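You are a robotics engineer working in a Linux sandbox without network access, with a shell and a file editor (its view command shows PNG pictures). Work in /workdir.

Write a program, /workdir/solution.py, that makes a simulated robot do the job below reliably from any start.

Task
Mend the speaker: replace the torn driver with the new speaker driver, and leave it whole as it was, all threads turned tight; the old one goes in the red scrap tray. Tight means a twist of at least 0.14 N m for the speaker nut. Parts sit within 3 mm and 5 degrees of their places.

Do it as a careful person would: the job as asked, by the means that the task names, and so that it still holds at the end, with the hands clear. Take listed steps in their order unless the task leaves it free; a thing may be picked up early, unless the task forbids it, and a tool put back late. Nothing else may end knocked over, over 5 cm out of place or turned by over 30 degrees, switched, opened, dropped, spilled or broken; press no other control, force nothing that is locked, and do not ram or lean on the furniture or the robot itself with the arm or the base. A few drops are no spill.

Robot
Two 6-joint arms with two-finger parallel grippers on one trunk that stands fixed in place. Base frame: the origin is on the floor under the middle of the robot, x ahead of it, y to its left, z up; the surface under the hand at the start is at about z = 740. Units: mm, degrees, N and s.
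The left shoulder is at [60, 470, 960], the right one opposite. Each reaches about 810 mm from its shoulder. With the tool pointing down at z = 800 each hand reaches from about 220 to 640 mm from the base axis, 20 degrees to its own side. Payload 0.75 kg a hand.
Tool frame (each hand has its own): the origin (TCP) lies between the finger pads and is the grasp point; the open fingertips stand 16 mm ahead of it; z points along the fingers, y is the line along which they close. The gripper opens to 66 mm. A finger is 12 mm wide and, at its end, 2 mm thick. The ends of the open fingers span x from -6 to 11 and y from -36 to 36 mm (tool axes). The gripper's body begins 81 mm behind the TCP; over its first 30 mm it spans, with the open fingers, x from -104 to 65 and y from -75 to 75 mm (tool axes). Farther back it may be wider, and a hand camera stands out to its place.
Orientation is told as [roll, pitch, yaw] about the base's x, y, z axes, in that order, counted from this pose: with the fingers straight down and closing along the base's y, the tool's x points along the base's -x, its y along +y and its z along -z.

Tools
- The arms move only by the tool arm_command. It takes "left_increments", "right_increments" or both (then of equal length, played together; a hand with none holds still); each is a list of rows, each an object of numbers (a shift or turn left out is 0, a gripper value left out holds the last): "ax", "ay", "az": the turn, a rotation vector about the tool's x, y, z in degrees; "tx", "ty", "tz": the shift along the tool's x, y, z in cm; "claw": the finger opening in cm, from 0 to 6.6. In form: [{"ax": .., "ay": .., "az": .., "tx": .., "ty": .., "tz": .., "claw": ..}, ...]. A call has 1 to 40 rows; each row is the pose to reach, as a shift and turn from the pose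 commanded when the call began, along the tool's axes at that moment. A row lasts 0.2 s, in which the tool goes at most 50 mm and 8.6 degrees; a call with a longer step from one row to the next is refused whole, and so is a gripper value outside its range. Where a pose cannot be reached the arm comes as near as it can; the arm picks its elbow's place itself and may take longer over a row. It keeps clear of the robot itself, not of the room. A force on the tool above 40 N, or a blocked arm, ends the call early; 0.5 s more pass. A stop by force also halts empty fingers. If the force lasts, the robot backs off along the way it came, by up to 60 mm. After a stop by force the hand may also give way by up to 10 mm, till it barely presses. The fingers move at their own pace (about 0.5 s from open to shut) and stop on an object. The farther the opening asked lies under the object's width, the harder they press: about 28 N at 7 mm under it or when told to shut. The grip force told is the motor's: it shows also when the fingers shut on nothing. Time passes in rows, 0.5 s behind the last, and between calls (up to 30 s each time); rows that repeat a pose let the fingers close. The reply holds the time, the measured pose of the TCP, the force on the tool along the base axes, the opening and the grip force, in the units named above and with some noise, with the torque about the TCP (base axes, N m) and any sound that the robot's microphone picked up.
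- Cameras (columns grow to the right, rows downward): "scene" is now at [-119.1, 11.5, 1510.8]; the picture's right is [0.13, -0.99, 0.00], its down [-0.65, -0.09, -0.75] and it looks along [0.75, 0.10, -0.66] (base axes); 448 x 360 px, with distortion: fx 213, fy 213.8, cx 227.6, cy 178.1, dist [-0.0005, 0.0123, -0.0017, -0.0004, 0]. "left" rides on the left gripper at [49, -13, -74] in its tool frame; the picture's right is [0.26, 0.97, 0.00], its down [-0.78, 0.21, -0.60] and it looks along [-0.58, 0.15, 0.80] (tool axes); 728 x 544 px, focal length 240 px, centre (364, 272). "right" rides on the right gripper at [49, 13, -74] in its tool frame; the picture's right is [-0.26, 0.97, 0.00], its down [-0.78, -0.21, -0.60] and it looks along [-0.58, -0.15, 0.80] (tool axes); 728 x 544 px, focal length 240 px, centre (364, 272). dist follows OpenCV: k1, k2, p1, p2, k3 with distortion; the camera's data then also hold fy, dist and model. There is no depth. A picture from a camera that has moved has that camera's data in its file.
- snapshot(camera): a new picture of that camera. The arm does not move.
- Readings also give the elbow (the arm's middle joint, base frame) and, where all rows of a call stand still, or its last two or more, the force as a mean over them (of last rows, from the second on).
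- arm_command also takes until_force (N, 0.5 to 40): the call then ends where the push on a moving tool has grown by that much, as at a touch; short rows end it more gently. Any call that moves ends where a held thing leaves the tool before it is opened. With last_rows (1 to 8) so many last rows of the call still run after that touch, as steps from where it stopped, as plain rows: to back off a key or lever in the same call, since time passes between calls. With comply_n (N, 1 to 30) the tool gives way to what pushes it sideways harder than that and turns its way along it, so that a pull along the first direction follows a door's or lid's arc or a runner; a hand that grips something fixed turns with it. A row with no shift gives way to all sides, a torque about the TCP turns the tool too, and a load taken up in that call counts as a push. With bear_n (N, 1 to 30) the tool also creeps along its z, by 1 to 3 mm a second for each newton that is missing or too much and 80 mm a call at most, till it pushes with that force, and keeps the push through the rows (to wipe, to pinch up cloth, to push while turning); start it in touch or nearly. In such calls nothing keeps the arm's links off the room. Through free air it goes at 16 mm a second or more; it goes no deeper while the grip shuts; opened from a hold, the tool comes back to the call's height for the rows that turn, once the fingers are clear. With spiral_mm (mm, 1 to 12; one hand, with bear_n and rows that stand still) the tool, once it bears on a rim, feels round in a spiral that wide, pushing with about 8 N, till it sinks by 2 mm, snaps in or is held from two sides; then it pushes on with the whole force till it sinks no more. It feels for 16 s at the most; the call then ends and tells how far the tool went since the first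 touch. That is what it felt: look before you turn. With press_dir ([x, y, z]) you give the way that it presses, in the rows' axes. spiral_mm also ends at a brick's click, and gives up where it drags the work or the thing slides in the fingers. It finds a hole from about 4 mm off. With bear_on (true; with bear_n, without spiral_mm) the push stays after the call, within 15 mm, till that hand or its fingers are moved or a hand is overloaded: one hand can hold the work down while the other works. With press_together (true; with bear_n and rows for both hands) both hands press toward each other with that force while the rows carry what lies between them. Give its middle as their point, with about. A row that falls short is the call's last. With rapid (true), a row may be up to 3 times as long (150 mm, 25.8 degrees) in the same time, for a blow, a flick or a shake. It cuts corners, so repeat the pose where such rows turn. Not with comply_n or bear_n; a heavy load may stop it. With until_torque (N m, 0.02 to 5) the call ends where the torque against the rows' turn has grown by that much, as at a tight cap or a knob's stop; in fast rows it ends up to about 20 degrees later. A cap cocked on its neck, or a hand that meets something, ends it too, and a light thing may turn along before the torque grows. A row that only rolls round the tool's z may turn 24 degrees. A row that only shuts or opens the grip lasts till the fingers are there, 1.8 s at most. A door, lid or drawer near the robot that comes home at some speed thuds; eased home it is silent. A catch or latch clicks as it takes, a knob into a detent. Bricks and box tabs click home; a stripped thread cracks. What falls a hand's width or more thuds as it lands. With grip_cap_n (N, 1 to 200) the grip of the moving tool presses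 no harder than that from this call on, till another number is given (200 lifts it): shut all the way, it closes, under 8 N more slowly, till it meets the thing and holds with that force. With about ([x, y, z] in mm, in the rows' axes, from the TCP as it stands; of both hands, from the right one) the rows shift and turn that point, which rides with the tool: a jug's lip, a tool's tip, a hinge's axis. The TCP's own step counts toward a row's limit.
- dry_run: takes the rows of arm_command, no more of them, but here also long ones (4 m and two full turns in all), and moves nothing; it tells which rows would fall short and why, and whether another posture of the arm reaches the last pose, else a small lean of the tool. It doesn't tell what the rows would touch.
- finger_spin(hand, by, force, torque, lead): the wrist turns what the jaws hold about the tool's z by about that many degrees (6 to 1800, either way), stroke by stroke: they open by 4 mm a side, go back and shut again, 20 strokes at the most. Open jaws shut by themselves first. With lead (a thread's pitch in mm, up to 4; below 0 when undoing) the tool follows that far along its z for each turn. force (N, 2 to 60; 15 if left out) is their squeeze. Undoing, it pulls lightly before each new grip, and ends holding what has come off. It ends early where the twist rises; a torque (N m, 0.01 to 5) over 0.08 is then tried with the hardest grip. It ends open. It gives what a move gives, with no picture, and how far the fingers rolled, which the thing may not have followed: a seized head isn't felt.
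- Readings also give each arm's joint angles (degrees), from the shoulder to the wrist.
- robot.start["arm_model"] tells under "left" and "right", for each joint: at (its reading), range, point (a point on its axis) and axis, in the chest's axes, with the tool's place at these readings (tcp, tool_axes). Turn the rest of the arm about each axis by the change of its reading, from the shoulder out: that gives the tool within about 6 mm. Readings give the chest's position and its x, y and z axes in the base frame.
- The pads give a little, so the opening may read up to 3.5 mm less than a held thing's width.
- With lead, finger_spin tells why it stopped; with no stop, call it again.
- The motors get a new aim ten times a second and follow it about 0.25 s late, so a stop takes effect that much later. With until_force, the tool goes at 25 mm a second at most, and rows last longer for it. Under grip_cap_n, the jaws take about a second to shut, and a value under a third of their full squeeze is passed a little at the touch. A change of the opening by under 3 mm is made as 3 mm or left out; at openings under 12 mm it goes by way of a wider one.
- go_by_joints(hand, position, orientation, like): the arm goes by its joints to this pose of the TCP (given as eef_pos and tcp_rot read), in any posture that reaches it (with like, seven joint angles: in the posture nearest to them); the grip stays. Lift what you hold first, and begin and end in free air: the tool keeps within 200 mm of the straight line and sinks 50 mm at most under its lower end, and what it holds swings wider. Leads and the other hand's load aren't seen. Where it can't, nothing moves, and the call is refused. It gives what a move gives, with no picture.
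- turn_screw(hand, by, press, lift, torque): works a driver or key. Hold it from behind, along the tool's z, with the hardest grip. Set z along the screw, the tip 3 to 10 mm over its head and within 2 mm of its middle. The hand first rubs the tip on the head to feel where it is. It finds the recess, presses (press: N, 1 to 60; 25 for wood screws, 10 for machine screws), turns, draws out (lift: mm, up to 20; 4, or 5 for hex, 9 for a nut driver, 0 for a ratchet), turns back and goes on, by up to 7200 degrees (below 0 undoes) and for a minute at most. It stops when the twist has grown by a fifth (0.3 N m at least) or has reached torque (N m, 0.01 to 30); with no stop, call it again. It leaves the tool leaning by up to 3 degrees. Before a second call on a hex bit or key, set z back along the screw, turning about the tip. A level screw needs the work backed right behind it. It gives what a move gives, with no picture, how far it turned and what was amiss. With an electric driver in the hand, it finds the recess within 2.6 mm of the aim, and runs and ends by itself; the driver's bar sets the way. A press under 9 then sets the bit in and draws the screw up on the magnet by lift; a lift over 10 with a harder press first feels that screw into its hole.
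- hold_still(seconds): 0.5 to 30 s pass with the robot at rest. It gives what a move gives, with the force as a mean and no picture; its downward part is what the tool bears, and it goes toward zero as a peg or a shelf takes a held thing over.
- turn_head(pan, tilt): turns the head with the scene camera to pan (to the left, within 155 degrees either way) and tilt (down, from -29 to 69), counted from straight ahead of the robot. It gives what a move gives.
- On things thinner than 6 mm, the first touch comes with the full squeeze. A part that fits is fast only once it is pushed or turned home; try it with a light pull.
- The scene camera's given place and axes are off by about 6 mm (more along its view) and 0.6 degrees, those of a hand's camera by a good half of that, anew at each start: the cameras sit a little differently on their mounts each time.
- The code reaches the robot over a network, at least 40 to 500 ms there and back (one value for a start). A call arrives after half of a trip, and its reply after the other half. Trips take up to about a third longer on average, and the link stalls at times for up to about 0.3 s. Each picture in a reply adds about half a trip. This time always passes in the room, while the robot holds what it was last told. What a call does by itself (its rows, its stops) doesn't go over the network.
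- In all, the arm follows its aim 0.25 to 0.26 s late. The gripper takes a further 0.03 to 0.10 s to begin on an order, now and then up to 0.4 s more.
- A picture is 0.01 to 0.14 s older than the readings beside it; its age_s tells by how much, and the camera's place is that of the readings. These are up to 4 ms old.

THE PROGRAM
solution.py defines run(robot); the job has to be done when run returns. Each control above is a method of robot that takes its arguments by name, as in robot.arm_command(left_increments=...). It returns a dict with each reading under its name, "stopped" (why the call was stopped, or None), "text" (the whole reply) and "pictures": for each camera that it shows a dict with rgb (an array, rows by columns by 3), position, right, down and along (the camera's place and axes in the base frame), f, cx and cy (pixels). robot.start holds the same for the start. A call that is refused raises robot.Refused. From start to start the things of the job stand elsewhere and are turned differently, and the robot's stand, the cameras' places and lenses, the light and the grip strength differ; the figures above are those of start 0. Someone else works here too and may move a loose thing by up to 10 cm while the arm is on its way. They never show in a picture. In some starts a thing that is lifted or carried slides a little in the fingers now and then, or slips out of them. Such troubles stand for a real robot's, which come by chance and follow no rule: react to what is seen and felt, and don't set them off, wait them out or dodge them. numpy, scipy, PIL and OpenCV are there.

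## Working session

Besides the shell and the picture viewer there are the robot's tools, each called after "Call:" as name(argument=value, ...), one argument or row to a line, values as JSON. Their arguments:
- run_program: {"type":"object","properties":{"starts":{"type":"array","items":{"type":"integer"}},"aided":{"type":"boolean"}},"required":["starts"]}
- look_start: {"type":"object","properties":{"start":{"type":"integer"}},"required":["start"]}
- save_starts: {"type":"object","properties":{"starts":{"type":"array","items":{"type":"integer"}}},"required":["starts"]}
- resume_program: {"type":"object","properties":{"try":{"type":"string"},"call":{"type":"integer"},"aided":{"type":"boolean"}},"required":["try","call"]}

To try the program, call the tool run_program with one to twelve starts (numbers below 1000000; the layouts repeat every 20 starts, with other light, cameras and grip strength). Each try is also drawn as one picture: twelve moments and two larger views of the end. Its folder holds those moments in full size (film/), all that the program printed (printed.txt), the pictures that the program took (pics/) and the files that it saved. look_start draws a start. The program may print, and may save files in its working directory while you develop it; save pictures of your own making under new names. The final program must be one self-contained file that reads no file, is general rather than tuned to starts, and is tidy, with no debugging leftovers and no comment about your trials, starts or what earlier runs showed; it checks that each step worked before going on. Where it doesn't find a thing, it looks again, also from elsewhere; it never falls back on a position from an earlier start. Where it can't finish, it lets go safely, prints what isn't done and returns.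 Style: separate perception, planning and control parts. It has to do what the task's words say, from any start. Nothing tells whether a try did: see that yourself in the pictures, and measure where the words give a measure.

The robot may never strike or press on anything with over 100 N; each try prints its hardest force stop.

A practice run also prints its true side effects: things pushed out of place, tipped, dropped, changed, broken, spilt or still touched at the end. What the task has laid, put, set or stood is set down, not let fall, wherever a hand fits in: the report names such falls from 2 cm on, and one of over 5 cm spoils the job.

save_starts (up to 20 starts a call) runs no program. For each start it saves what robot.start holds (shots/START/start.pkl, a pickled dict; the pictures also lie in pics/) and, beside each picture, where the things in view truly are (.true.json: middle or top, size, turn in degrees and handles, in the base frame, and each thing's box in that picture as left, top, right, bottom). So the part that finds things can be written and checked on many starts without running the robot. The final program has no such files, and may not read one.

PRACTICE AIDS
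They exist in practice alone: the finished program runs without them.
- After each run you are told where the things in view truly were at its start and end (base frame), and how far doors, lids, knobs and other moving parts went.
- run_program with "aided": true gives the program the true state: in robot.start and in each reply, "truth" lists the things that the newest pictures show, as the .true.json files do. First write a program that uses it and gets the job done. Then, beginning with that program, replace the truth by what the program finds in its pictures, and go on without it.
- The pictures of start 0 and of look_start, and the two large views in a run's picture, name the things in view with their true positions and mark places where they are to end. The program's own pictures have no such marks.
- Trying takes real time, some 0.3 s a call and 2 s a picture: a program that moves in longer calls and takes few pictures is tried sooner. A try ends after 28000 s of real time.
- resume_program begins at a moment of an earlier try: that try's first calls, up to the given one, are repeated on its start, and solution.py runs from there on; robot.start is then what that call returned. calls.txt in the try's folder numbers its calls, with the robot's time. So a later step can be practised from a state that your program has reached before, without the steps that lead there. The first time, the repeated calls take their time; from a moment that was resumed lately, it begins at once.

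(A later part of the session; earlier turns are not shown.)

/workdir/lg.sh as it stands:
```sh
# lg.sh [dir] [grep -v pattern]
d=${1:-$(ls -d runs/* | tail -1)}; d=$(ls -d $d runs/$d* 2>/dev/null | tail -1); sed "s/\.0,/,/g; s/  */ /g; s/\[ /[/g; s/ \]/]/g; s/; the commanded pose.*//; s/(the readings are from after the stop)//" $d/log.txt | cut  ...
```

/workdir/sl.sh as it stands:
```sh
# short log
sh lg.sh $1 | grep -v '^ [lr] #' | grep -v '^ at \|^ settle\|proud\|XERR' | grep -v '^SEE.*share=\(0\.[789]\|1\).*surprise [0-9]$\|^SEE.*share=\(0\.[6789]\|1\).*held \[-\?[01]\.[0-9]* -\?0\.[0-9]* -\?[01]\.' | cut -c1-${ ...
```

Call:
run_program(
  starts=[63,70,66,60,69,81,82,84,85,87,92,93],
  aided=true,
)

```text
start 63: the program ran to its end; ended at 1679 s after 539 calls; force stops 0; side effects: none; picture: runs/034_start63/film.png
truly, at the start (base frame, mm): speaker body middle [476.0, 279.0, 789.0], turned -107.0 degrees; speaker driver middle [308.0, 161.0, 763.0], turned -125.0 degrees; speaker grille middle [476.0, 279.0, 817.0], turned -107.0 degrees; red scrap tray top [390.0, -284.0, 744.0], turned -111.0 degrees; work board middle [463.0, 148.0, 745.0], turned -92.0 degrees; speaker leaflet middle [637.0, 141.0, 883.0], turned -92.0 degrees; scrap tray middle [390.0, -284.0, 750.0], turned -111.0 degrees
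truly, at the end (base frame, mm): speaker body middle [483.0, 283.0, 789.0], turned -106.0 degrees; speaker grille middle [483.0, 283.0, 817.0], turned -106.0 degrees; torn driver middle [392.0, -284.0, 757.0], turned -142.0 degrees; red scrap tray top [392.0, -283.0, 744.0], turned -111.0 degrees; scrap tray middle [392.0, -283.0, 750.0], turned -111.0 degrees; work board middle [464.0, 148.0, 745.0], turned -92.0 degrees
A nut is turned tight with 0.18 N m.
A nut is turned tight with 0.18 N m.
The speaker is mended and the torn driver lies in the scrap tray.

start 70: the program ran to its end; ended at 1703 s after 604 calls; force stops 0; side effects: none; picture: runs/034_start70/film.png
truly, at the start (base frame, mm): speaker body middle [410.0, 86.0, 789.0], turned -110.0 degrees; speaker driver middle [394.0, -73.0, 763.0], turned 132.0 degrees; speaker grille middle [410.0, 86.0, 817.0], turned -110.0 degrees; red scrap tray top [475.0, -382.0, 744.0], turned -80.0 degrees; work board middle [447.0, 18.0, 745.0], turned -90.0 degrees; speaker leaflet middle [621.0, 19.0, 883.0], turned -90.0 degrees; scrap tray middle [475.0, -382.0, 750.0], turned -80.0 degrees
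truly, at the end (base frame, mm): speaker body middle [406.0, 70.0, 789.0], turned -111.0 degrees; speaker grille middle [406.0, 70.0, 817.0], turned -111.0 degrees; torn driver middle [477.0, -382.0, 757.0], turned -140.0 degrees; red scrap tray top [477.0, -382.0, 744.0], turned -80.0 degrees; scrap tray middle [477.0, -382.0, 750.0], turned -80.0 degrees
A nut is turned tight with 0.18 N m.
A nut is turned tight with 0.19 N m.
The speaker is mended and the torn driver lies in the scrap tray.

start 66: the program ran to its end; ended at 1725 s after 635 calls; force stops 1, the hardest at 57 N; side effects: none; picture: runs/034_start66/film.png
truly, at the start (base frame, mm): speaker body middle [428.0, 383.0, 789.0], turned -137.0 degrees; speaker driver middle [392.0, 137.0, 763.0], turned 125.0 degrees; speaker grille middle [428.0, 383.0, 817.0], turned -137.0 degrees; red scrap tray top [444.0, -163.0, 744.0], turned -95.0 degrees; work board middle [448.0, 240.0, 745.0], turned -91.0 degrees; speaker leaflet middle [621.0, 236.0, 883.0], turned -91.0 degrees; scrap tray middle [444.0, -163.0, 750.0], turned -95.0 degrees
truly, at the end (base frame, mm): speaker body middle [431.0, 387.0, 789.0], turned -134.0 degrees; speaker grille middle [431.0, 387.0, 817.0], turned -134.0 degrees; torn driver middle [448.0, -161.0, 757.0], turned -154.0 degrees; red scrap tray top [446.0, -161.0, 744.0], turned -95.0 degrees; work board middle [448.0, 240.0, 745.0], turned -91.0 degrees; speaker leaflet middle [621.0, 236.0, 883.0], turned -91.0 degrees; scrap tray middle [446.0, -161.0, 750.0], turned -95.0 degrees
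A nut is turned tight with 0.17 N m.
A nut is turned tight with 0.18 N m.
The speaker is mended and the torn driver lies in the scrap tray.

start 60: the program ran to its end; ended at 1560 s after 558 calls; force stops 1, the hardest at 45 N; side effects: none; picture: runs/034_start60/film.png
truly, at the start (base frame, mm): speaker body middle [518.0, 199.0, 789.0], turned -121.0 degrees; speaker driver middle [446.0, -21.0, 763.0], turned 27.0 degrees; speaker grille middle [518.0, 199.0, 817.0], turned -121.0 degrees; red scrap tray top [558.0, -215.0, 744.0], turned -94.0 degrees; work board middle [541.0, 184.0, 745.0], turned -94.0 degrees; scrap tray middle [558.0, -215.0, 750.0], turned -94.0 degrees; speaker leaflet middle [714.0, 173.0, 883.0], turned -94.0 degrees
truly, at the end (base frame, mm): speaker body middle [522.0, 201.0, 789.0], turned -120.0 degrees; speaker grille middle [522.0, 201.0, 817.0], turned -120.0 degrees; torn driver middle [560.0, -215.0, 757.0], turned -154.0 degrees; red scrap tray top [558.0, -215.0, 744.0], turned -94.0 degrees; scrap tray middle [558.0, -215.0, 750.0], turned -94.0 degrees; work board middle [542.0, 184.0, 745.0], turned -94.0 degrees
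A nut is turned tight with 0.20 N m.
A nut is turned tight with 0.18 N m.
The speaker is mended and the torn driver lies in the scrap tray.

start 69: the program ran to its end; ended at 2536 s after 795 calls; force stops 0; side effects: none; picture: runs/034_start69/film.png
truly, at the start (base frame, mm): speaker body middle [308.0, -23.0, 789.0], turned -100.0 degrees; speaker driver middle [451.0, 195.0, 763.0], turned 68.0 degrees; speaker grille middle [308.0, -23.0, 817.0], turned -100.0 degrees; red scrap tray top [404.0, -289.0, 744.0], turned -74.0 degrees; scrap tray middle [404.0, -289.0, 750.0], turned -74.0 degrees; work board middle [468.0, 144.0, 745.0], turned -90.0 degrees; speaker leaflet middle [641.0, 144.0, 883.0], turned -90.0 degrees
truly, at the end (base frame, mm): speaker body middle [349.0, 89.0, 789.0], turned -101.0 degrees; speaker driver middle [354.0, 115.0, 798.0], turned -106.0 degrees; speaker driver middle [344.0, 62.0, 798.0], turned 178.0 degrees; driver clamp middle [349.0, 89.0, 815.0], turned -101.0 degrees; speaker nut middle [362.0, 157.0, 826.0], turned -80.0 degrees; speaker nut middle [336.0, 20.0, 826.0], turned 74.0 degrees; speaker grille middle [458.0, 89.0, 771.0], turned -90.0 degrees; torn driver middle [407.0, -289.0, 757.0], turned -164.0 degrees; red scrap tray top [407.0, -287.0, 744.0], turned -73.0 degrees; scrap tray middle [407.0, -287.0, 750.0], turned -73.0 degrees; work board middle [468.0, 144.0, 745.0], turned -90.0 degrees
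A nut is turned tight with 0.19 N m.
A nut is turned tight with 0.18 N m.
Stopped, as the grille did not go onto its seat. Not done: pressing the grille on; putting the speaker back; making sure that the grille is latched; drawing the hands back.

start 81: the program ran to its end; ended at 1601 s after 533 calls; force stops 0; side effects: none; picture: runs/034_start81/film.png
truly, at the start (base frame, mm): speaker body middle [492.0, 384.0, 789.0], turned -72.0 degrees; speaker driver middle [509.0, 171.0, 763.0], turned 33.0 degrees; speaker grille middle [492.0, 384.0, 817.0], turned -72.0 degrees; red scrap tray top [565.0, -197.0, 744.0], turned -117.0 degrees; scrap tray middle [565.0, -197.0, 750.0], turned -117.0 degrees; work board middle [543.0, 226.0, 745.0], turned -91.0 degrees; speaker leaflet middle [716.0, 223.0, 883.0], turned -91.0 degrees
truly, at the end (base frame, mm): speaker body middle [495.0, 383.0, 789.0], turned -72.0 degrees; speaker grille middle [495.0, 383.0, 817.0], turned -73.0 degrees; torn driver middle [568.0, -197.0, 757.0], turned -147.0 degrees; red scrap tray top [567.0, -196.0, 744.0], turned -117.0 degrees; work board middle [543.0, 226.0, 745.0], turned -91.0 degrees; scrap tray middle [567.0, -196.0, 750.0], turned -117.0 degrees
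A nut is turned tight with 0.20 N m.
A nut is turned tight with 0.20 N m.
The speaker is mended and the torn driver lies in the scrap tray.

start 82: the program ran to its end; ended at 1694 s after 593 calls; force stops 0; side effects: none; picture: runs/034_start82/film.png
truly, at the start (base frame, mm): speaker body middle [437.0, 280.0, 789.0], turned -131.0 degrees; speaker driver middle [553.0, 124.0, 763.0], turned -155.0 degrees; speaker grille middle [437.0, 280.0, 817.0], turned -131.0 degrees; red scrap tray top [547.0, -194.0, 744.0], turned -71.0 degrees; work board middle [551.0, 243.0, 745.0], turned -93.0 degrees; speaker leaflet middle [724.0, 233.0, 883.0], turned -93.0 degrees; scrap tray middle [547.0, -194.0, 750.0], turned -71.0 degrees
truly, at the end (base frame, mm): speaker body middle [446.0, 284.0, 789.0], turned -127.0 degrees; speaker grille middle [446.0, 284.0, 817.0], turned -127.0 degrees; torn driver middle [550.0, -195.0, 757.0], turned -161.0 degrees; red scrap tray top [547.0, -194.0, 744.0], turned -71.0 degrees; work board middle [551.0, 243.0, 745.0], turned -93.0 degrees; scrap tray middle [547.0, -194.0, 750.0], turned -71.0 degrees
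A nut is turned tight with 0.17 N m.
A nut is turned tight with 0.19 N m.
The speaker is mended and the torn driver lies in the scrap tray.

start 84: the program ran to its end; ended at 1698 s after 553 calls; force stops 0; side effects: none; picture: runs/034_start84/film.png
truly, at the start (base frame, mm): speaker body middle [422.0, 101.0, 789.0], turned -120.0 degrees; speaker driver middle [393.0, -67.0, 763.0], turned -46.0 degrees; speaker grille middle [422.0, 101.0, 817.0], turned -120.0 degrees; red scrap tray top [398.0, -292.0, 744.0], turned -86.0 degrees; scrap tray middle [398.0, -292.0, 750.0], turned -86.0 degrees; work board middle [452.0, 130.0, 745.0], turned -91.0 degrees; speaker leaflet middle [626.0, 128.0, 883.0], turned -91.0 degrees
truly, at the end (base frame, mm): speaker body middle [419.0, 99.0, 789.0], turned -121.0 degrees; speaker grille middle [419.0, 99.0, 817.0], turned -121.0 degrees; torn driver middle [399.0, -292.0, 757.0], turned -145.0 degrees; red scrap tray top [399.0, -292.0, 744.0], turned -86.0 degrees; scrap tray middle [399.0, -292.0, 750.0], turned -86.0 degrees
A nut is turned tight with 0.17 N m.
A nut is turned tight with 0.21 N m.
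The speaker is mended and the torn driver lies in the scrap tray.

start 85: the program ran to its end; ended at 613 s after 222 calls; force stops 0; side effects: none; picture: runs/034_start85/film.png
truly, at the start (base frame, mm): speaker body middle [462.0, 209.0, 789.0], turned -113.0 degrees; speaker driver middle [336.0, 98.0, 763.0], turned 37.0 degrees; speaker grille middle [462.0, 209.0, 817.0], turned -113.0 degrees; red scrap tray top [451.0, -304.0, 744.0], turned -117.0 degrees; work board middle [479.0, 125.0, 745.0], turned -89.0 degrees; scrap tray middle [451.0, -304.0, 750.0], turned -117.0 degrees; speaker leaflet middle [652.0, 128.0, 883.0], turned -89.0 degrees
truly, at the end (base frame, mm): speaker body middle [328.0, 132.0, 789.0], turned -77.0 degrees; speaker driver middle [322.0, 158.0, 798.0], turned -76.0 degrees; speaker driver middle [267.0, 96.0, 763.0], turned 38.0 degrees; driver clamp middle [328.0, 132.0, 816.0], turned -77.0 degrees; speaker nut middle [312.0, 200.0, 826.0], turned -163.0 degrees; speaker nut middle [305.0, 18.0, 756.0], turned 176.0 degrees; speaker grille middle [477.0, 71.0, 771.0], turned -90.0 degrees; torn driver middle [334.0, 107.0, 798.0], turned -65.0 degrees; red scrap tray top [451.0, -304.0, 744.0], turned -117.0 degrees; scrap tray middle [451.0, -304.0, 750.0], turned -117.0 degrees; work board middle [479.0, 125.0, 745.0], turned -89.0 degrees
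Stopped, as the fingers did not get the nut. Not done: taking the first nut off; taking the second nut off; taking the clamp plate off; finding the torn driver; putting the torn driver in the scrap tray; fitting the new driver; fitting the clamp plate; screwing the first nut on; screwing the second nut on and tight; screwing the first nut tight; pressing the grille on; putting the speaker back; making sure that the grille is latched; drawing the hands back.

start 87: the program ran to its end; ended at 1754 s after 600 calls; force stops 0; side effects: none; picture: runs/034_start87/film.png
truly, at the start (base frame, mm): speaker body middle [521.0, -102.0, 789.0], turned -87.0 degrees; speaker driver middle [445.0, 188.0, 763.0], turned 90.0 degrees; speaker grille middle [521.0, -102.0, 817.0], turned -87.0 degrees; red scrap tray top [450.0, -361.0, 744.0], turned -98.0 degrees; scrap tray middle [450.0, -361.0, 750.0], turned -98.0 degrees; work board middle [527.0, 99.0, 745.0], turned -89.0 degrees
truly, at the end (base frame, mm): speaker body middle [521.0, -100.0, 789.0], turned -88.0 degrees; speaker grille middle [521.0, -100.0, 817.0], turned -88.0 degrees; torn driver middle [455.0, -361.0, 757.0], turned -159.0 degrees; red scrap tray top [455.0, -360.0, 744.0], turned -98.0 degrees; scrap tray middle [455.0, -360.0, 750.0], turned -98.0 degrees
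A nut is turned tight with 0.21 N m.
A nut is turned tight with 0.24 N m.
The speaker is mended and the torn driver lies in the scrap tray.

start 92: the program ran to its end; ended at 1635 s after 528 calls; force stops 1, the hardest at 42 N; side effects: none; picture: runs/034_start92/film.png
truly, at the start (base frame, mm): speaker body middle [326.0, 106.0, 789.0], turned -88.0 degrees; speaker driver middle [393.0, 342.0, 763.0], turned -19.0 degrees; speaker grille middle [326.0, 106.0, 817.0], turned -88.0 degrees; red scrap tray top [322.0, -188.0, 744.0], turned -74.0 degrees; scrap tray middle [322.0, -188.0, 750.0], turned -74.0 degrees; speaker leaflet middle [635.0, 213.0, 883.0], turned -88.0 degrees; work board middle [461.0, 208.0, 745.0], turned -88.0 degrees
truly, at the end (base frame, mm): speaker body middle [333.0, 111.0, 789.0], turned -89.0 degrees; speaker grille middle [333.0, 111.0, 817.0], turned -89.0 degrees; torn driver middle [325.0, -186.0, 757.0], turned -135.0 degrees; red scrap tray top [322.0, -188.0, 744.0], turned -74.0 degrees; scrap tray middle [322.0, -188.0, 750.0], turned -74.0 degrees; work board middle [461.0, 208.0, 745.0], turned -88.0 degrees; speaker leaflet middle [635.0, 213.0, 883.0], turned -88.0 degrees
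A nut is turned tight with 0.20 N m.
A nut is turned tight with 0.20 N m.
The speaker is mended and the torn driver lies in the scrap tray.

start 93: the program ran to its end; ended at 1699 s after 618 calls; force stops 1, the hardest at 45 N; side effects: none; picture: runs/034_start93/film.png
truly, at the start (base frame, mm): speaker body middle [448.0, 166.0, 789.0], turned -133.0 degrees; speaker driver middle [498.0, -118.0, 763.0], turned -148.0 degrees; speaker grille middle [448.0, 166.0, 817.0], turned -133.0 degrees; red scrap tray top [436.0, -393.0, 744.0], turned -122.0 degrees; work board middle [521.0, 68.0, 745.0], turned -86.0 degrees; speaker leaflet middle [695.0, 81.0, 883.0], turned -86.0 degrees
truly, at the end (base frame, mm): speaker body middle [346.0, 89.0, 789.0], turned -82.0 degrees; speaker driver middle [342.0, 116.0, 798.0], turned -82.0 degrees; speaker driver middle [304.0, -68.0, 767.0], turned -129.0 degrees; driver clamp middle [374.0, 292.0, 754.0], turned -90.0 degrees; speaker nut middle [269.0, 142.0, 756.0], turned 164.0 degrees; speaker nut middle [279.0, 13.0, 756.0], turned 164.0 degrees; speaker grille middle [468.0, 89.0, 771.0], turned -89.0 degrees; torn driver middle [440.0, -394.0, 757.0], turned -176.0 degrees; red scrap tray top [440.0, -393.0, 744.0], turned -122.0 degrees; scrap tray middle [440.0, -393.0, 750.0], turned -122.0 degrees
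Stopped, as the new driver was not found. Not done: fitting the new driver; fitting the clamp plate; screwing the first nut on; screwing the second nut on and tight; screwing the first nut tight; pressing the grille on; putting the speaker back; making sure that the grille is latched; drawing the hands back.
```

```bash
cd /workdir && sh sl.sh 034_start69 230 | sed -n '/STEP 14/,$p' | head -70
```

```text
==== STEP 14 pressing the grille on call 435 real 2007 cpu 71
SEE 75 l grille n=92 share=0.67 step [1.1 -1.1 0.7 -0.7 -0.2 0.1] surprise 2
STAGE 33.0 [0. 0.] [-0.7 0.5 37.3 -0. -0.1 -0.1] [2.2 -1.5 8.8] true [-0.2 1. 36.] yaw -102.0 tilt 180 body [348, 90, 789.0] -101.0 0
STAGE 33.0 [2. 0.] [-0. 1.5 37.3 -0.2 -0.3 -0.4] [1.3 -2.3 8.9] true [1. 0.2 36.] yaw -102.0 tilt 180 body [348, 90, 789.0] -101.0 0
STAGE 33.0 [-2. 0.] [-0.5 -2.8 37.1 -0.1 -0.2 -0.2] [1.7 -1.8 9.3] true [-2.9 -0.6 36.] yaw -102.0 tilt 180 body [348, 90, 789.0] -101.0 0
STAGE 33.0 [0. 2.] [-2.4 -0.7 37.3 -0.1 -0.1 -0.2] [0.5 -0.1 7.8] true [-1.4 1.8 36.] yaw -102.0 tilt 180 body [348, 90, 789.0] -101.0 0
STAGE 33.0 [0. -2.] [1.6 -0.1 36.9 -0. -0.2 -0.3] [1. -1.5 8.5] true [-0.6 -2.2 36.] yaw -102.0 tilt 180 body [348, 90, 789.0] -101.0 0
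STAGE 33.0 [0. 0.] [-1.1 -0.5 37.3 -0.1 0.1 0.] [0.5 -2.6 5.3] true [-2.2 0.6 36.] yaw -101.0 tilt 180 body [348, 90, 789.0] -101.0 0
STAGE 33.0 [2. 0.] [-0.1 0.9 37.1 -0.2 -0.1 -0.1] [0. -1.6 7.] true [0.2 -1. 36.] yaw -102.0 tilt 180 body [348, 90, 789.0] -101.0 0
STAGE 33.0 [-2. 0.] [0.1 -2.4 37. -0.2 -0.1 0.] [-0.2 0.4 6.9] true [-2.8 -1.6 36.] yaw -101.0 tilt 180 body [348, 90, 789.0] -101.0 0
STAGE 33.0 [0. 2.] [-2. -0.3 37.1 -0.3 -0.1 0.] [1.2 -1.9 6.1] true [-1.2 0.8 36.] yaw -101.0 tilt 180 body [348, 90, 789.0] -101.0 0
STAGE 33.0 [0. -2.] [1.6 0.3 37. -0.1 0.1 0.1] [-1.3 1.5 5.4] true [-0.6 -2.2 36.] yaw -101.0 tilt 180 body [348, 90, 789.0] -101.0 0
STAGE 33.0 [0. 0.] [-0.1 -1.2 37.3 -0.2 -0.1 -0.3] [-2.8 4.9 7.8] true [-2. -0.4 36.] yaw -102.0 tilt 180 body [348, 90, 789.0] -101.0 0
STAGE 33.0 [2. 0.] [1.9 0.3 37.4 -0.5 -0.3 -0.3] [1.2 0.2 11.4] true [-0.6 -2.2 36.] yaw -102.0 tilt 179 body [348, 90, 789.0] -101.0 0
STAGE 33.0 [-2. 0.] [1.2 -1.5 37.3 -0.1 -0.4 -0.1] [-0.1 1.1 9.5] true [-1.8 -1.4 36.] yaw -102.0 tilt 180 body [348, 90, 789.0] -101.0 0
STAGE 33.0 [0. 2.] [-0.5 -1.2 37.3 -0.4 -0.4 -0.2] [2. -2.8 7.6] true [-2. -0.4 36.] yaw -102.0 tilt 180 body [348, 90, 789.0] -101.0 0
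STAGE 33.0 [0. -2.] [2.4 -0.8 37.2 -0.2 -0.2 -0.2] [-2.5 2.3 5.5] true [-1.4 -3.3 36.] yaw -102.0 tilt 180 body [348, 90, 789.0] -101.0 0
TROUBLE the grille did not go onto its seat 
STAGE 33.0 [0. 0.] [0.8 -0.8 37.8 -0.3 -0.4 0.] [-0.3 2.1 6.] true [-1.8 -1.4 36.] yaw -102.0 tilt 179 body [348, 90, 789.0] -101.0 0
STAGE 33.0 [2. 0.] [1.4 0.5 37.9 -0.4 -0.3 -0.1] [0.3 -0.1 8.9] true [0.4 -2. 36.] yaw -102.0 tilt 179 body [348, 90, 789.0] -101.0 0
STAGE 33.0 [-2. 0.] [-1.2 -2.6 37.8 -0.1 -0.2 -0.2] [-1.2 -0.5 12.5] true [-2.2 0.6 36.] yaw -102.0 tilt 180 body [348, 89, 789.0] -101.0 0
STAGE 33.0 [0. 2.] [-1.9 -1.6 37.7 -0.4 -0.4 -0.2] [-0.9 0.8 7.9] true [-2.2 0.6 36.] yaw -102.0 tilt 179 body [348, 89, 789.0] -101.0 0
STAGE 33.0 [0. -2.] [1.1 -1. 37.6 -0.1 -0.1 0.] [-0.9 1.7 6.9] true [-0.8 -1.2 36.] yaw -102.0 tilt 180 body [348, 89, 789.0] -101.0 0
STAGE 33.0 [0. 0.] [-0.4 -0.4 37.2 -0.1 -0.2 -0.1] [-2. 3.6 7.6] true [0. 0. 36.] yaw -102.0 tilt 180 body [348, 89, 789.0] -101.0 0
STAGE 33.0 [2. 0.] [1.9 1.6 36.9 -0.2 -0.1 -0.2] [-1.4 0.5 5.7] true [1.4 -1.8 36.] yaw -102.0 tilt 180 body [348, 89, 789.0] -101.0 0
STAGE 33.0 [-2. 0.] [-0.7 -2.8 37.3 -0.3 -0.2 -0.4] [-0.6 0.4 8.1] true [-2.9 -0.6 36.] yaw -102.0 tilt 180 body [348, 89, 789.0] -101.0 0
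STAGE 33.0 [0. 2.] [-1.6 -0. 37. 0. -0. -0.3] [0.3 0.8 6.3] true [-0.2 1. 36.] yaw -102.0 tilt 180 body [348, 89, 789.0] -101.0 0
STAGE 33.0 [0. -2.] [2.4 -0.4 36.8 0. -0.1 -0.2] [0. 1.3 10.2] true [0.6 -2.9 36.] yaw -102.0 tilt 180 body [348, 89, 789.0] -101.0 0
STAGE 33.0 [0. 0.] [-0.8 -0.8 37.4 -0.2 -0.1 -0.3] [-0.4 -1.3 6.5] true [-1. -0.2 36.] yaw -102.0 tilt 180 body [348, 89, 789.0] -101.0 0
STAGE 33.0 [2. 0.] [-0.5 0.2 37.3 -0.2 -0.1 -0.3] [0.5 0.1 8.1] true [-1. -0.2 36.] yaw -102.0 tilt 180 body [348, 89, 789.0] -101.0 0
STAGE 33.0 [-2. 0.] [-1.8 -2.4 37.2 0.1 0.1 -0.3] [-1.8 2. 8.7] true [-3.1 0.4 36.] yaw -102.0 tilt 180 body [348, 89, 789.0] -101.0 0
STAGE 33.0 [0. 2.] [-2.7 -1.3 37.2 -0.3 -0. -0.3] [-0.2 -0.1 7.5] true [-2.3 1.6 36.] yaw -102.0 tilt 180 body [348, 89, 789.0] -101.0 0
STAGE 33.0 [0. -2.] [1.4 0.9 37.2 -0.1 0. -0.2] [-0.4 1.3 7.6] true [0.4 -2. 36.] yaw -102.0 tilt 180 body [348, 89, 789.0] -101.0 0
TROUBLE the grille did not go onto its seat 
STAGE 33.0 [0. 0.] [0.6 0. 37.8 -0.2 -0.1 -0.1] [-1.7 3.6 2.7] true [0.4 -2. 36.] yaw -102.0 tilt 180 body [348, 89, 789.0] -101.0 0
STAGE 33.0 [2. 0.] [0.6 1. 37.5 -0.2 -0.1 -0.2] [-1.1 1.4 8.1] true [1.2 -0.8 36.] yaw -102.0 tilt 180 body [348, 89, 789.0] -101.0 0
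STAGE 33.0 [-2. 0.] [0.7 -1.3 37.5 0.2 0.1 -0.1] [1.6 -1.4 8.9] true [-0.6 -2.2 36.] yaw -102.0 tilt 180 body [348, 89, 789.0] -101.0 0
STAGE 33.0 [0. 2.] [-1.2 -0.2 37.4 -0.3 -0.1 -0.1] [0.4 -2.4 10.5] true [0. 0. 36.] yaw -102.0 tilt 180 body [348, 89, 789.0] -101.0 0
STAGE 33.0 [0. -2.] [2.3 -0.5 37.2 -0.1 -0.1 -0.] [0.2 0.6 7.9] true [0.6 -2.9 36.] yaw -102.0 tilt 180 body [348, 89, 789.0] -101.0 0
STAGE 33.0 [0. 0.] [-0.5 -0.1 37.5 -0.2 -0.3 -0.2] [-0.4 0.1 10.6] true [0. 0. 36.] yaw -102.0 tilt 180 body [348, 89, 789.0] -101.0 0
STAGE 33.0 [2. 0.] [-1.5 0.3 37.4 -0.2 -0.3 -0.4] [-0.5 -0.7 10.9] true [-0.2 1. 36.] yaw -102.0 tilt 180 body [348, 89, 789.0] -101.0 0
STAGE 33.0 [-2. 0.] [-2. -0.2 37.2 0.1 0. -0.3] [-0.8 2.8 12.8] true [-0.4 2. 36.] yaw -102.0 tilt 180 body [348, 89, 789.0] -101.0 0
STAGE 33.0 [0. 2.] [-2.4 -0.1 37.3 -0.2 -0.3 -0.3] [1.1 -0.9 11.6] true [-0.4 2. 36.] yaw -102.0 tilt 180 body [348, 89, 789.0] -101.0 0
STAGE 33.0 [0. -2.] [-0.7 -0.1 37.2 0.1 0. -0.3] [-3. 3.9 8.5] true [0. 0. 36.] yaw -102.0 tilt 180 body [348, 89, 789.0] -101.0 0
STAGE 33.0 [0. 0.] [-0.7 -0.9 37.4 -0.1 0. -0.3] [1.3 -2.1 10.] true [-1. -0.2 36.] yaw -102.0 tilt 180 body [348, 89, 789.0] -101.0 0
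STAGE 33.0 [2. 0.] [0.7 1.5 37.6 -0.1 0. -0.1] [-1. 0.9 7.6] true [1.4 -1.8 36.] yaw -101.0 tilt 180 body [348, 89, 789.0] -101.0 0
STAGE 33.0 [-2. 0.] [-0.5 -2. 37.4 -0.1 -0.1 -0.1] [2.1 -1.3 8.] true [-1.8 -1.4 36.] yaw -102.0 tilt 180 body [348, 89, 789.0] -101.0 0
STAGE 33.0 [0. 2.] [-2.2 0.4 37.4 -0.2 -0.1 -0.1] [1.7 -3.1 8.5] true [-0.2 1. 36.] yaw -101.0 tilt 180 body [348, 89, 789.0] -101.0 0
STAGE 33.0 [0. -2.] [1.8 -0.6 37.3 -0.1 -0.1 -0.2] [1.5 -3. 9.9] true [-0.4 -3.1 36.] yaw -102.0 tilt 180 body [348, 89, 789.0] -101.0 0
TROUBLE the grille did not go onto its seat 
STAGE 33.0 [0. 0.] [0.6 -1.7 37.9 -0.5 -0.4 -0.3] [-2.2 3.1 7.1] true [-1.6 -2.3 36.] yaw -102.0 tilt 179 body [348, 89, 789.0] -101.0 0
STAGE 33.0 [2. 0.] [0. -1.2 37.6 -0.6 -0.3 -0.4] [-1. 0. 5.9] true [-0.8 -1.2 36.] yaw -102.0 tilt 179 body [348, 89, 789.0] -101.0 0
STAGE 33.0 [-2. 0.] [0. -3.3 37.8 -0.4 -0.2 -0.1] [2.9 -1. 9.4] true [-3.7 -1.7 36.] yaw -102.0 tilt 180 body [348, 89, 789.0] -101.0 0
STAGE 33.0 [0. 2.] [-1.3 -2.3 37.9 -0.6 -0.4 -0.3] [-1.6 0.7 5.6] true [-2.9 -0.6 36.] yaw -102.0 tilt 179 body [348, 89, 789.0] -101.0 0
STAGE 33.0 [0. -2.] [3.6 -1. 37.8 -0.4 -0.1 -0.2] [0.3 0.3 8.4] true [-0. -5.1 36.] yaw -102.0 tilt 180 body [348, 89, 789.0] -101.0 0
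SEE 120 l grille n=64 share=0.83 held [0.3 -0.1 2.7 0.3 -0. -0.3]
STAGE 33.0 [0. 0.] [-0.5 -0. 37.4 -0.4 -0.4 -0.2] [-0.3 0.5 9.5] true [-1. -0.2 36.] yaw -102.0 tilt 179 body [348, 89, 789.0] -101.0 0
STAGE 33.0 [2. 0.] [-0.8 1.6 37.3 -0.2 0. -0.2] [-1.1 1.9 8.1] true [1. 0.2 36.] yaw -102.0 tilt 180 body [348, 89, 789.0] -101.0 0
STAGE 33.0 [-2. 0.] [-0.3 -1.8 37.2 0.1 -0.2 -0.2] [-0.8 0. 8.3] true [-2. -0.4 36.] yaw -102.0 tilt 180 body [348, 89, 789.0] -101.0 0
STAGE 33.0 [0. 2.] [-2. -0.7 37.3 -0.4 -0.4 -0.1] [0.8 -1.4 10.3] true [-1.2 0.8 36.] yaw -102.0 tilt 179 body [348, 89, 789.0] -101.0 0
STAGE 33.0 [0. -2.] [1.3 -0.4 37.2 -0.1 -0.1 -0.1] [0.6 -2.2 10.8] true [-0.6 -2.2 36.] yaw -102.0 tilt 180 body [348, 89, 789.0] -101.0 0
STAGE 33.0 [0. 0.] [0.4 -0.9 37.6 -0.3 -0.5 -0.3] [2. -1.1 9.9] true [-1.6 -2.3 36.] yaw -102.0 tilt 179 body [348, 89, 789.0] -101.0 0
STAGE 33.0 [2. 0.] [-0.1 0. 37.6 -0.4 -0.5 -0.2] [-1.4 -0.1 7.5] true [0.2 -1. 36.] yaw -102.0 tilt 179 body [348, 89, 789.0] -101.0 0
STAGE 33.0 [-2. 0.] [-0.8 -1.2 37.7 -0.2 -0.1 -0.2] [-1.9 2.8 8.5] true [-2. -0.4 36.] yaw -101.0 tilt 180 body [348, 89, 789.0] -101.0 0
STAGE 33.0 [0. 2.] [-2. -1.8 37.4 -0.5 -0.4 -0.3] [2. -2.3 7.7] true [-2.2 0.6 36.] yaw -102.0 tilt 180 body [348, 89, 789.0] -101.0 0
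STAGE 33.0 [0. -2.] [1.4 -1.8 37.2 -0.3 -0.2 -0.3] [-1.5 3.8 6.9] true [-1.4 -3.3 36.] yaw -102.0 tilt 180 body [348, 89, 789.0] -101.0 0
TROUBLE the grille did not go onto its seat 
STAGE 33.0 [0. 0.] [0.5 0.3 37.7 -0.1 -0.2 -0.] [-0.7 0.8 7.5] true [0.4 -2. 36.] yaw -101.0 tilt 180 body [348, 89, 789.0] -101.0 0
STAGE 33.0 [2. 0.] [1.1 1.9 37.8 -0.2 -0.2 -0.] [1.6 -2.8 9.3] true [1.4 -1.8 36.] yaw -101.0 tilt 180 body [348, 89, 789.0] -101.0 0
STAGE 33.0 [-2. 0.] [0.8 -2.9 37.4 -0.2 -0.2 -0.1] [-1. 0.7 6.9] true [-2.6 -2.5 36.] yaw -101.0 tilt 180 body [348, 89, 789.0] -101.0 0
```

```bash
cd /workdir && sh sl.sh 034_start85 230 | head -70; echo; sh sl.sh 034_start93 230 | sed -n '/STEP 8/,$p' | head -50
```

```text
==== STEP 0 finding the speaker and the new driver call 0 real 0 cpu 1
SPOT speaker [(array([455., 206.]), 68, 136, 0.8), (array([530., 224.]), 152, 136, 0.41), (array([491., 128.]), 160, 137, 0.41), (array([498., 167.]), 12, 88, 0.35), (array([507., 264.]), 13, 135, 0.24)]
SPOT new driver [(array([331., 96.]), 90, 65, 0.89), (array([639., 325.]), 90, 65, 0.31), (array([565., 104.]), 90, 66, 0.39), (array([453., 270.]), 90, 23, 0.7), (array([188., -104.]), 90, 65, 0.25)]
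SPOT scrap tray [(array([445., -297.]), 63, 42, 0.95), (array([427., -355.]), 171, 98, 0.29)]
==== STEP 1 bringing the speaker within reach of both hands call 7 real 29 cpu 8
==== STEP 2 taking the grille off call 43 real 160 cpu 15
==== STEP 3 bringing the new driver within reach call 88 real 369 cpu 20
==== STEP 4 taking the first nut off call 88 real 369 cpu 20
PULL 6.5 [2.4 -3.8 0.6]
TROUBLE the nut slipped out of the fingers 
SEE 24 l nut n=28 share=1.00 part [132.8 -0.6 8. -0.4 3.9 0.]
SEE 26 l speaker n=75 share=0.80 step [0. 1.1 3.5 -0.3 -1.4 0.] surprise 14
TROUBLE the fingers did not get the nut 
SEE 27 l speaker n=101 share=0.96 step [-5.6 -4. -1.1 -0.2 0.2 3.5] surprise 61
SEE 29 l nut n=27 share=0.26 held [5.7 -0.1 -0. -0.1 0. -0.]
TROUBLE the nut slipped out of the fingers 
SEE 31 l nut n=30 share=1.00 part [132.6 -1. 8. 0.1 4.1 0.]
SEE 34 l nut n=27 share=0.44 held [11.3 -1.3 0.9 -2.6 -0.2 -0.]
TROUBLE the nut slipped out of the fingers 
SEE 36 l nut n=30 share=1.00 part [132.1 -1. 8.1 -0.4 4.1 -0.]
SEE 39 l nut n=26 share=0.69 held [11.1 -0.6 3.3 -2.3 -6.9 0.]
TROUBLE the nut slipped out of the fingers 
SEE 40 l speaker n=139 share=0.93 step [-5.6 15.6 0.3 -0.1 0.1 -0.8] surprise 21
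SEE 41 l nut n=31 share=0.97 part [131.6 -1.2 8.1 -0.5 4.2 -0.]
TROUBLE the fingers did not get the nut 
SEE 44 l speaker n=165 share=0.99 step [-0.4 6. 1. -0.2 -0.1 2.8] surprise 39
SEE 46 l nut n=24 share=0.50 held [10.5 -1. 3. -2.3 -6.4 0.]
TROUBLE the nut slipped out of the fingers 
SEE 47 l speaker n=139 share=0.94 step [-7.2 6.9 -0.1 -0. 0.1 4.] surprise 10
SEE 48 l nut n=29 share=1.00 part [132.2 -0.6 8.1 -0.3 4.4 0.]
TROUBLE the fingers did not get the nut 
Stopped, as the fingers did not get the nut. Not done: taking the first nut off; taking the second nut off; taking the clamp plate off; finding the torn driver; putting the torn driver in the scrap tray; fitting the new driver; fi

==== STEP 8 putting the torn driver in the scrap tray call 253 real 907 cpu 42
==== STEP 9 fitting the new driver call 281 real 976 cpu 46
TROUBLE the new driver slipped out of the fingers 
SEE 51 l new driver n=48 share=0.52 part [1.1 2.6 -22.7 2.7 6.2 -0.]
SEE 53 l new driver n=48 share=0.60 part [0.1 0.9 -20.6 -0.4 1.3 0.]
SEE 54 r new driver n=67 share=0.27 step [15.5 -15.3 -24.4 -0.2 0.1 -0.] surprise 11
SEE 55 r new driver n=69 share=0.28 step [17. -17.3 19. 0.1 -0.1 -0.] surprise 4
SEE 56 r new driver n=21 share=0.48 step [-97.6 35.4 23.9 0.1 0.1 0.] surprise 17
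SPOT new driver [(array([262., 17.]), 90, 65, 0.34), (array([251., 145.]), 90, 66, 0.38), (array([292., -53.]), 90, 65, 0.58), (array([621., 63.]), 90, 65, 0.29), (array([367., 267.]), 90, 65, 0.45)]
SEE 57 r new driver n=68 share=0.25 step [12.4 -18.2 -6.9 -0.2 0.1 -0.] surprise 2
SPOT new driver [(array([264., 18.]), 90, 65, 0.37), (array([294., -56.]), 90, 65, 0.55), (array([257., 141.]), 90, 65, 0.37), (array([367., 268.]), 90, 66, 0.59), (array([364., 321.]), 90, 65, 0.65)]
SEE 58 l new driver n=0 share=0.00 step [16.1 -4.7 -33.4 -0.1 -0.1 0.] surprise 19
SPOT new driver [(array([261., 17.]), 90, 65, 0.35), (array([252., 139.]), 90, 65, 0.38), (array([291., -54.]), 90, 65, 0.6), (array([473., -378.]), 90, 65, 0.35), (array([621., 62.]), 90, 66, 0.41)]
SEE 59 r new driver n=67 share=0.21 step [15. -16.2 -14.9 -0.3 0.1 -0.] surprise 5
SPOT new driver [(array([295., -52.]), 90, 65, 0.54), (array([265., 16.]), 90, 65, 0.38), (array([253., 145.]), 90, 65, 0.34), (array([475., -375.]), 90, 65, 0.4), (array([626., 62.]), 90, 65, 0.38)]
SEE 60 l new driver n=7 share=0.57 step [-106.8 -0.1 6.4 0. 0.1 0.] surprise 13
SEE 61 l new driver n=69 share=0.09 step [-9.1 13.5 73.6 -0.3 -0.3 -0.1] surprise 49
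SEE 62 l new driver n=67 share=0.19 step [-49.8 -49.7 -9.6 0. 0.1 0.] surprise 6
SEE 63 l new driver n=0 share=0.00 step [0. 0. 0. 0. 0. 0.] surprise 0
SEE 64 l new driver n=69 share=0.10 step [-42.6 -22.2 1.6 -0. 0.1 0.] surprise 3
SEE 65 l new driver n=66 share=0.27 step [46.7 5. 47.7 -0.4 -0.7 -0.] surprise 24
SEE 66 r new driver n=14 share=0.36 step [-111.8 5. 5.3 -0. 0.2 -0.] surprise 14
SEE 67 r new driver n=66 share=0.32 step [3.1 34.2 7.9 0.1 0.1 -0.] surprise 2
SEE 68 r new driver n=67 share=0.18 step [-41. -59.2 16.2 -0. -0.1 -0.] surprise 8
SEE 69 r new driver n=20 share=0.35 step [17. 103.7 5.3 0.2 -0.2 0.] surprise 12
SEE 70 r new driver n=29 share=0.38 step [-105.8 -54.4 -6.4 -0.1 0.4 -0.] surprise 16
SEE 71 r new driver n=66 share=0.18 step [76.6 -1.3 30.8 0.5 -0.8 -0.] surprise 16
TROUBLE the new driver was not found 
SPOT new driver [(array([262., 17.]), 90, 65, 0.37), (array([252., 143.]), 90, 66, 0.35), (array([293., -52.]), 90, 65, 0.57), (array([364., 320.]), 90, 65, 0.49), (array([693., 288.]), 90, 66, 0.3)]
SEE 72 r new driver n=68 share=0.25 step [12. -20.6 -10.8 -0.4 0.2 -0.] surprise 3
SPOT new driver [(array([293., -56.]), 90, 65, 0.57), (array([264., 19.]), 90, 65, 0.38), (array([255., 142.]), 90, 65, 0.34), (array([446., -421.]), 90, 65, 0.38), (array([311., 165.]), 90, 35, 0.57)]
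SEE 73 r new driver n=67 share=0.27 step [11.1 -17. -9.5 -0.4 0.3 -0.] surprise 2
SPOT new driver [(array([261., 19.]), 90, 65, 0.37), (array([251., 140.]), 90, 65, 0.37), (array([292., -54.]), 90, 65, 0.57), (array([621., 62.]), 90, 66, 0.38), (array([473., -377.]), 90, 65, 0.32)]
SEE 74 r new driver n=67 share=0.27 step [13.5 -18.1 -13.8 -0.6 0.2 -0.] surprise 4
SPOT new driver [(array([264., 16.]), 90, 65, 0.37), (array([296., -52.]), 90, 65, 0.6), (array([254., 142.]), 90, 65, 0.35), (array([313., 170.]), 90, 38, 0.61), (array([474., -375.]), 90, 65, 0.35)]
SEE 75 r new driver n=67 share=0.27 step [8.6 -21.5 -9.4 -0.4 0.3 -0.] surprise 3
SEE 76 l new driver n=8 share=0.50 step [-106.6 3.6 7.7 0. 0.2 0.] surprise 13
SEE 77 l new driver n=7 share=0.43 step [-108.7 54.6 1.6 0.2 0.2 0.] surprise 16
SEE 78 l new driver n=0 share=0.00 step [0. 0. 0. 0. 0. 0.] surprise 0
SEE 79 l new driver n=0 share=0.00 step [0. 0. 0. 0. 0. 0.] surprise 0
SEE 80 l new driver n=70 share=0.10 step [-45.3 -20.5 13.5 -0. -0.1 -0.] surprise 4
SEE 81 l new driver n=66 share=0.30 step [55. 44.1 20.6 -0.2 -0.1 0.1] surprise 9
SEE 82 r new driver n=10 share=0.50 step [-111.9 5.8 6. -0.1 0.3 -0.] surprise 14
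SEE 83 r new driver n=66 share=0.32 step [3.4 35.6 5.7 0.1 0.1 -0.] surprise 2
SEE 84 r new driver n=67 share=0.18 step [-40.1 -53.9 36. 0. -0.4 -0.] surprise 16
SEE 85 r new driver n=0 share=0.00 step [0. 0. 0. 0. 0. 0.] surprise 0
SEE 86 r new driver n=30 share=0.37 step [-103.2 -51. 11.1 -0. 0.2 -0.] surprise 15
SEE 87 r new driver n=66 share=0.18 step [68.3 -3.7 38.8 0.8 -1.2 -0.] surprise 17
TROUBLE the new driver was not found 
SPOT new driver [(array([263., 16.]), 90, 66, 0.39), (array([292., -54.]), 90, 65, 0.52), (array([251., 144.]), 90, 66, 0.36), (array([474., -377.]), 90, 65, 0.4), (array([621., 62.]), 90, 65, 0.28)]
```

```bash
cd /workdir && for s in 63 70 66 60 81 82 84 87 92 93; do echo "== $s"; grep -n "TROUBLE\|force stop\|stopped" runs/034_start$s/log.txt | grep -v "until_torque" | cut -c1-260; done
```

```text
== 63
== 70
== 66
45:  l #30 t=74.9 n=35 p=[435.8 384.7 853.5] q6=-122 lag=[0. 0. 0. 0. 0. 0.] F=[-1.6 -0.7  4.5] T=[0.14 0.13 0.07] w=66.0 g=0.0  stopped in row 12 (left hand): the force on the tool passed its limit at 57 N (the readings are from after the stop) <body 428.0 38
46:TROUBLE the left hand was stopped 
313:  l #217 t=609.9 n=27 p=[338.9  97.9 843.5] q6=148 lag=[0. 0. 0. 0. 0. 0.] F=[ 0.9 -1.6 -0.2] T=[0.03 0.07 0.02] w=0.0 g=23.7  stopped in row 8 (left hand): the held thing left the tool <body 342.0 93.0 789.0 y-87.0 t0> <clamp 343.0 93.0 815.0 y-87.0 t0>
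314:TROUBLE the clamp plate slipped out of the fingers 
== 60
96:  l #66 t=175.2 n=29 p=[360.9  92.2 852.8] q6=115 lag=[0. 0. 0. 0. 0. 0.] F=[-1.7  1.5  3.3] T=[-0.05  0.15 -0.06] w=65.7 g=0.1  stopped in row 14 (left hand): the force on the tool passed its limit at 45 N (the readings are from after the stop) <body 357.0
100:TROUBLE the left hand was stopped 
== 81
== 82
414:TROUBLE the clamp plate does not keep its place 
== 84
30:  r #19 t=60.8 n=14 p=[260.1 -65.1 800.7] q6=5 lag=[0. 0. 0. 0. 0. 0.] F=[0.2 1.  2.4] T=[-0.1  -0.01  0.01] w=0.0 g=17.3  stopped in row 14 (right hand): the held thing left the tool <body 422.0 101.0 789.0 y-120.0 t0> <driver 258.0 -61.0 763.0 y-36.0 t0>
31:TROUBLE the new driver slipped out of the fingers 
== 87
39:  r #24 t=83.4 n=17 p=[452.9 -76.8 799.8] q6=-62 lag=[0. 0. 0. 0. 0. 0.] F=[-7.9 -1.2 -0.7] T=[-0.2  -0.02 -0.16] w=55.7 g=33.1  stopped in row 5 (right hand): the arm was blocked <body 462.0 -84.0 790.0 y-88.0 t2> <driver 445.0 188.0 763.0 y90.0 t0>
40:TROUBLE the right hand was stopped 
49:TROUBLE the right hand cannot reach [376.  90. 901.] 
769:TROUBLE the grille has been moved 
== 92
73:  l #48 t=143.2 n=29 p=[360.8  82.9 853.5] q6=113 lag=[0. 0. 0. 0. 0. 0.] F=[ 0.9 -0.2  4. ] T=[ 0.07  0.23 -0.08] w=65.9 g=0.3  stopped in row 15 (left hand): the force on the tool passed its limit at 42 N (the readings are from after the stop) <body 357.0
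77:TROUBLE the left hand was stopped 
== 93
79:  l #52 t=152.2 n=29 p=[360.1  81.  853.3] q6=115 lag=[0. 0. 0. 0. 0. 0.] F=[-1.   2.3  4. ] T=[ 0.03  0.16 -0.07] w=65.8 g=0.5  stopped in row 14 (left hand): the force on the tool passed its limit at 45 N (the readings are from after the stop) <body 350.0
83:TROUBLE the left hand was stopped 
431:  l #297 t=831.2 n=40 p=[292.2 -57.9 883.5] q6=-24 lag=[0. 0. 0. 0. 0. 0.] F=[ 0.5 -0.1 -3.6] T=[-0.08  0.01 -0.07] w=0.0 g=16.0  stopped in row 5 (left hand): the held thing left the tool <body 346.0 89.0 789.0 y-82.0 t0> <driver 304.0 -68.0 767.0 y-129.0
432:TROUBLE the new driver slipped out of the fingers 
487:TROUBLE the new driver was not found 
530:TROUBLE the new driver was not found 
567:TROUBLE the new driver was not found 
610:TROUBLE the new driver was not found 
650:TROUBLE the new driver was not found 
692:TROUBLE the new driver was not found 
735:TROUBLE the new driver was not found 
```

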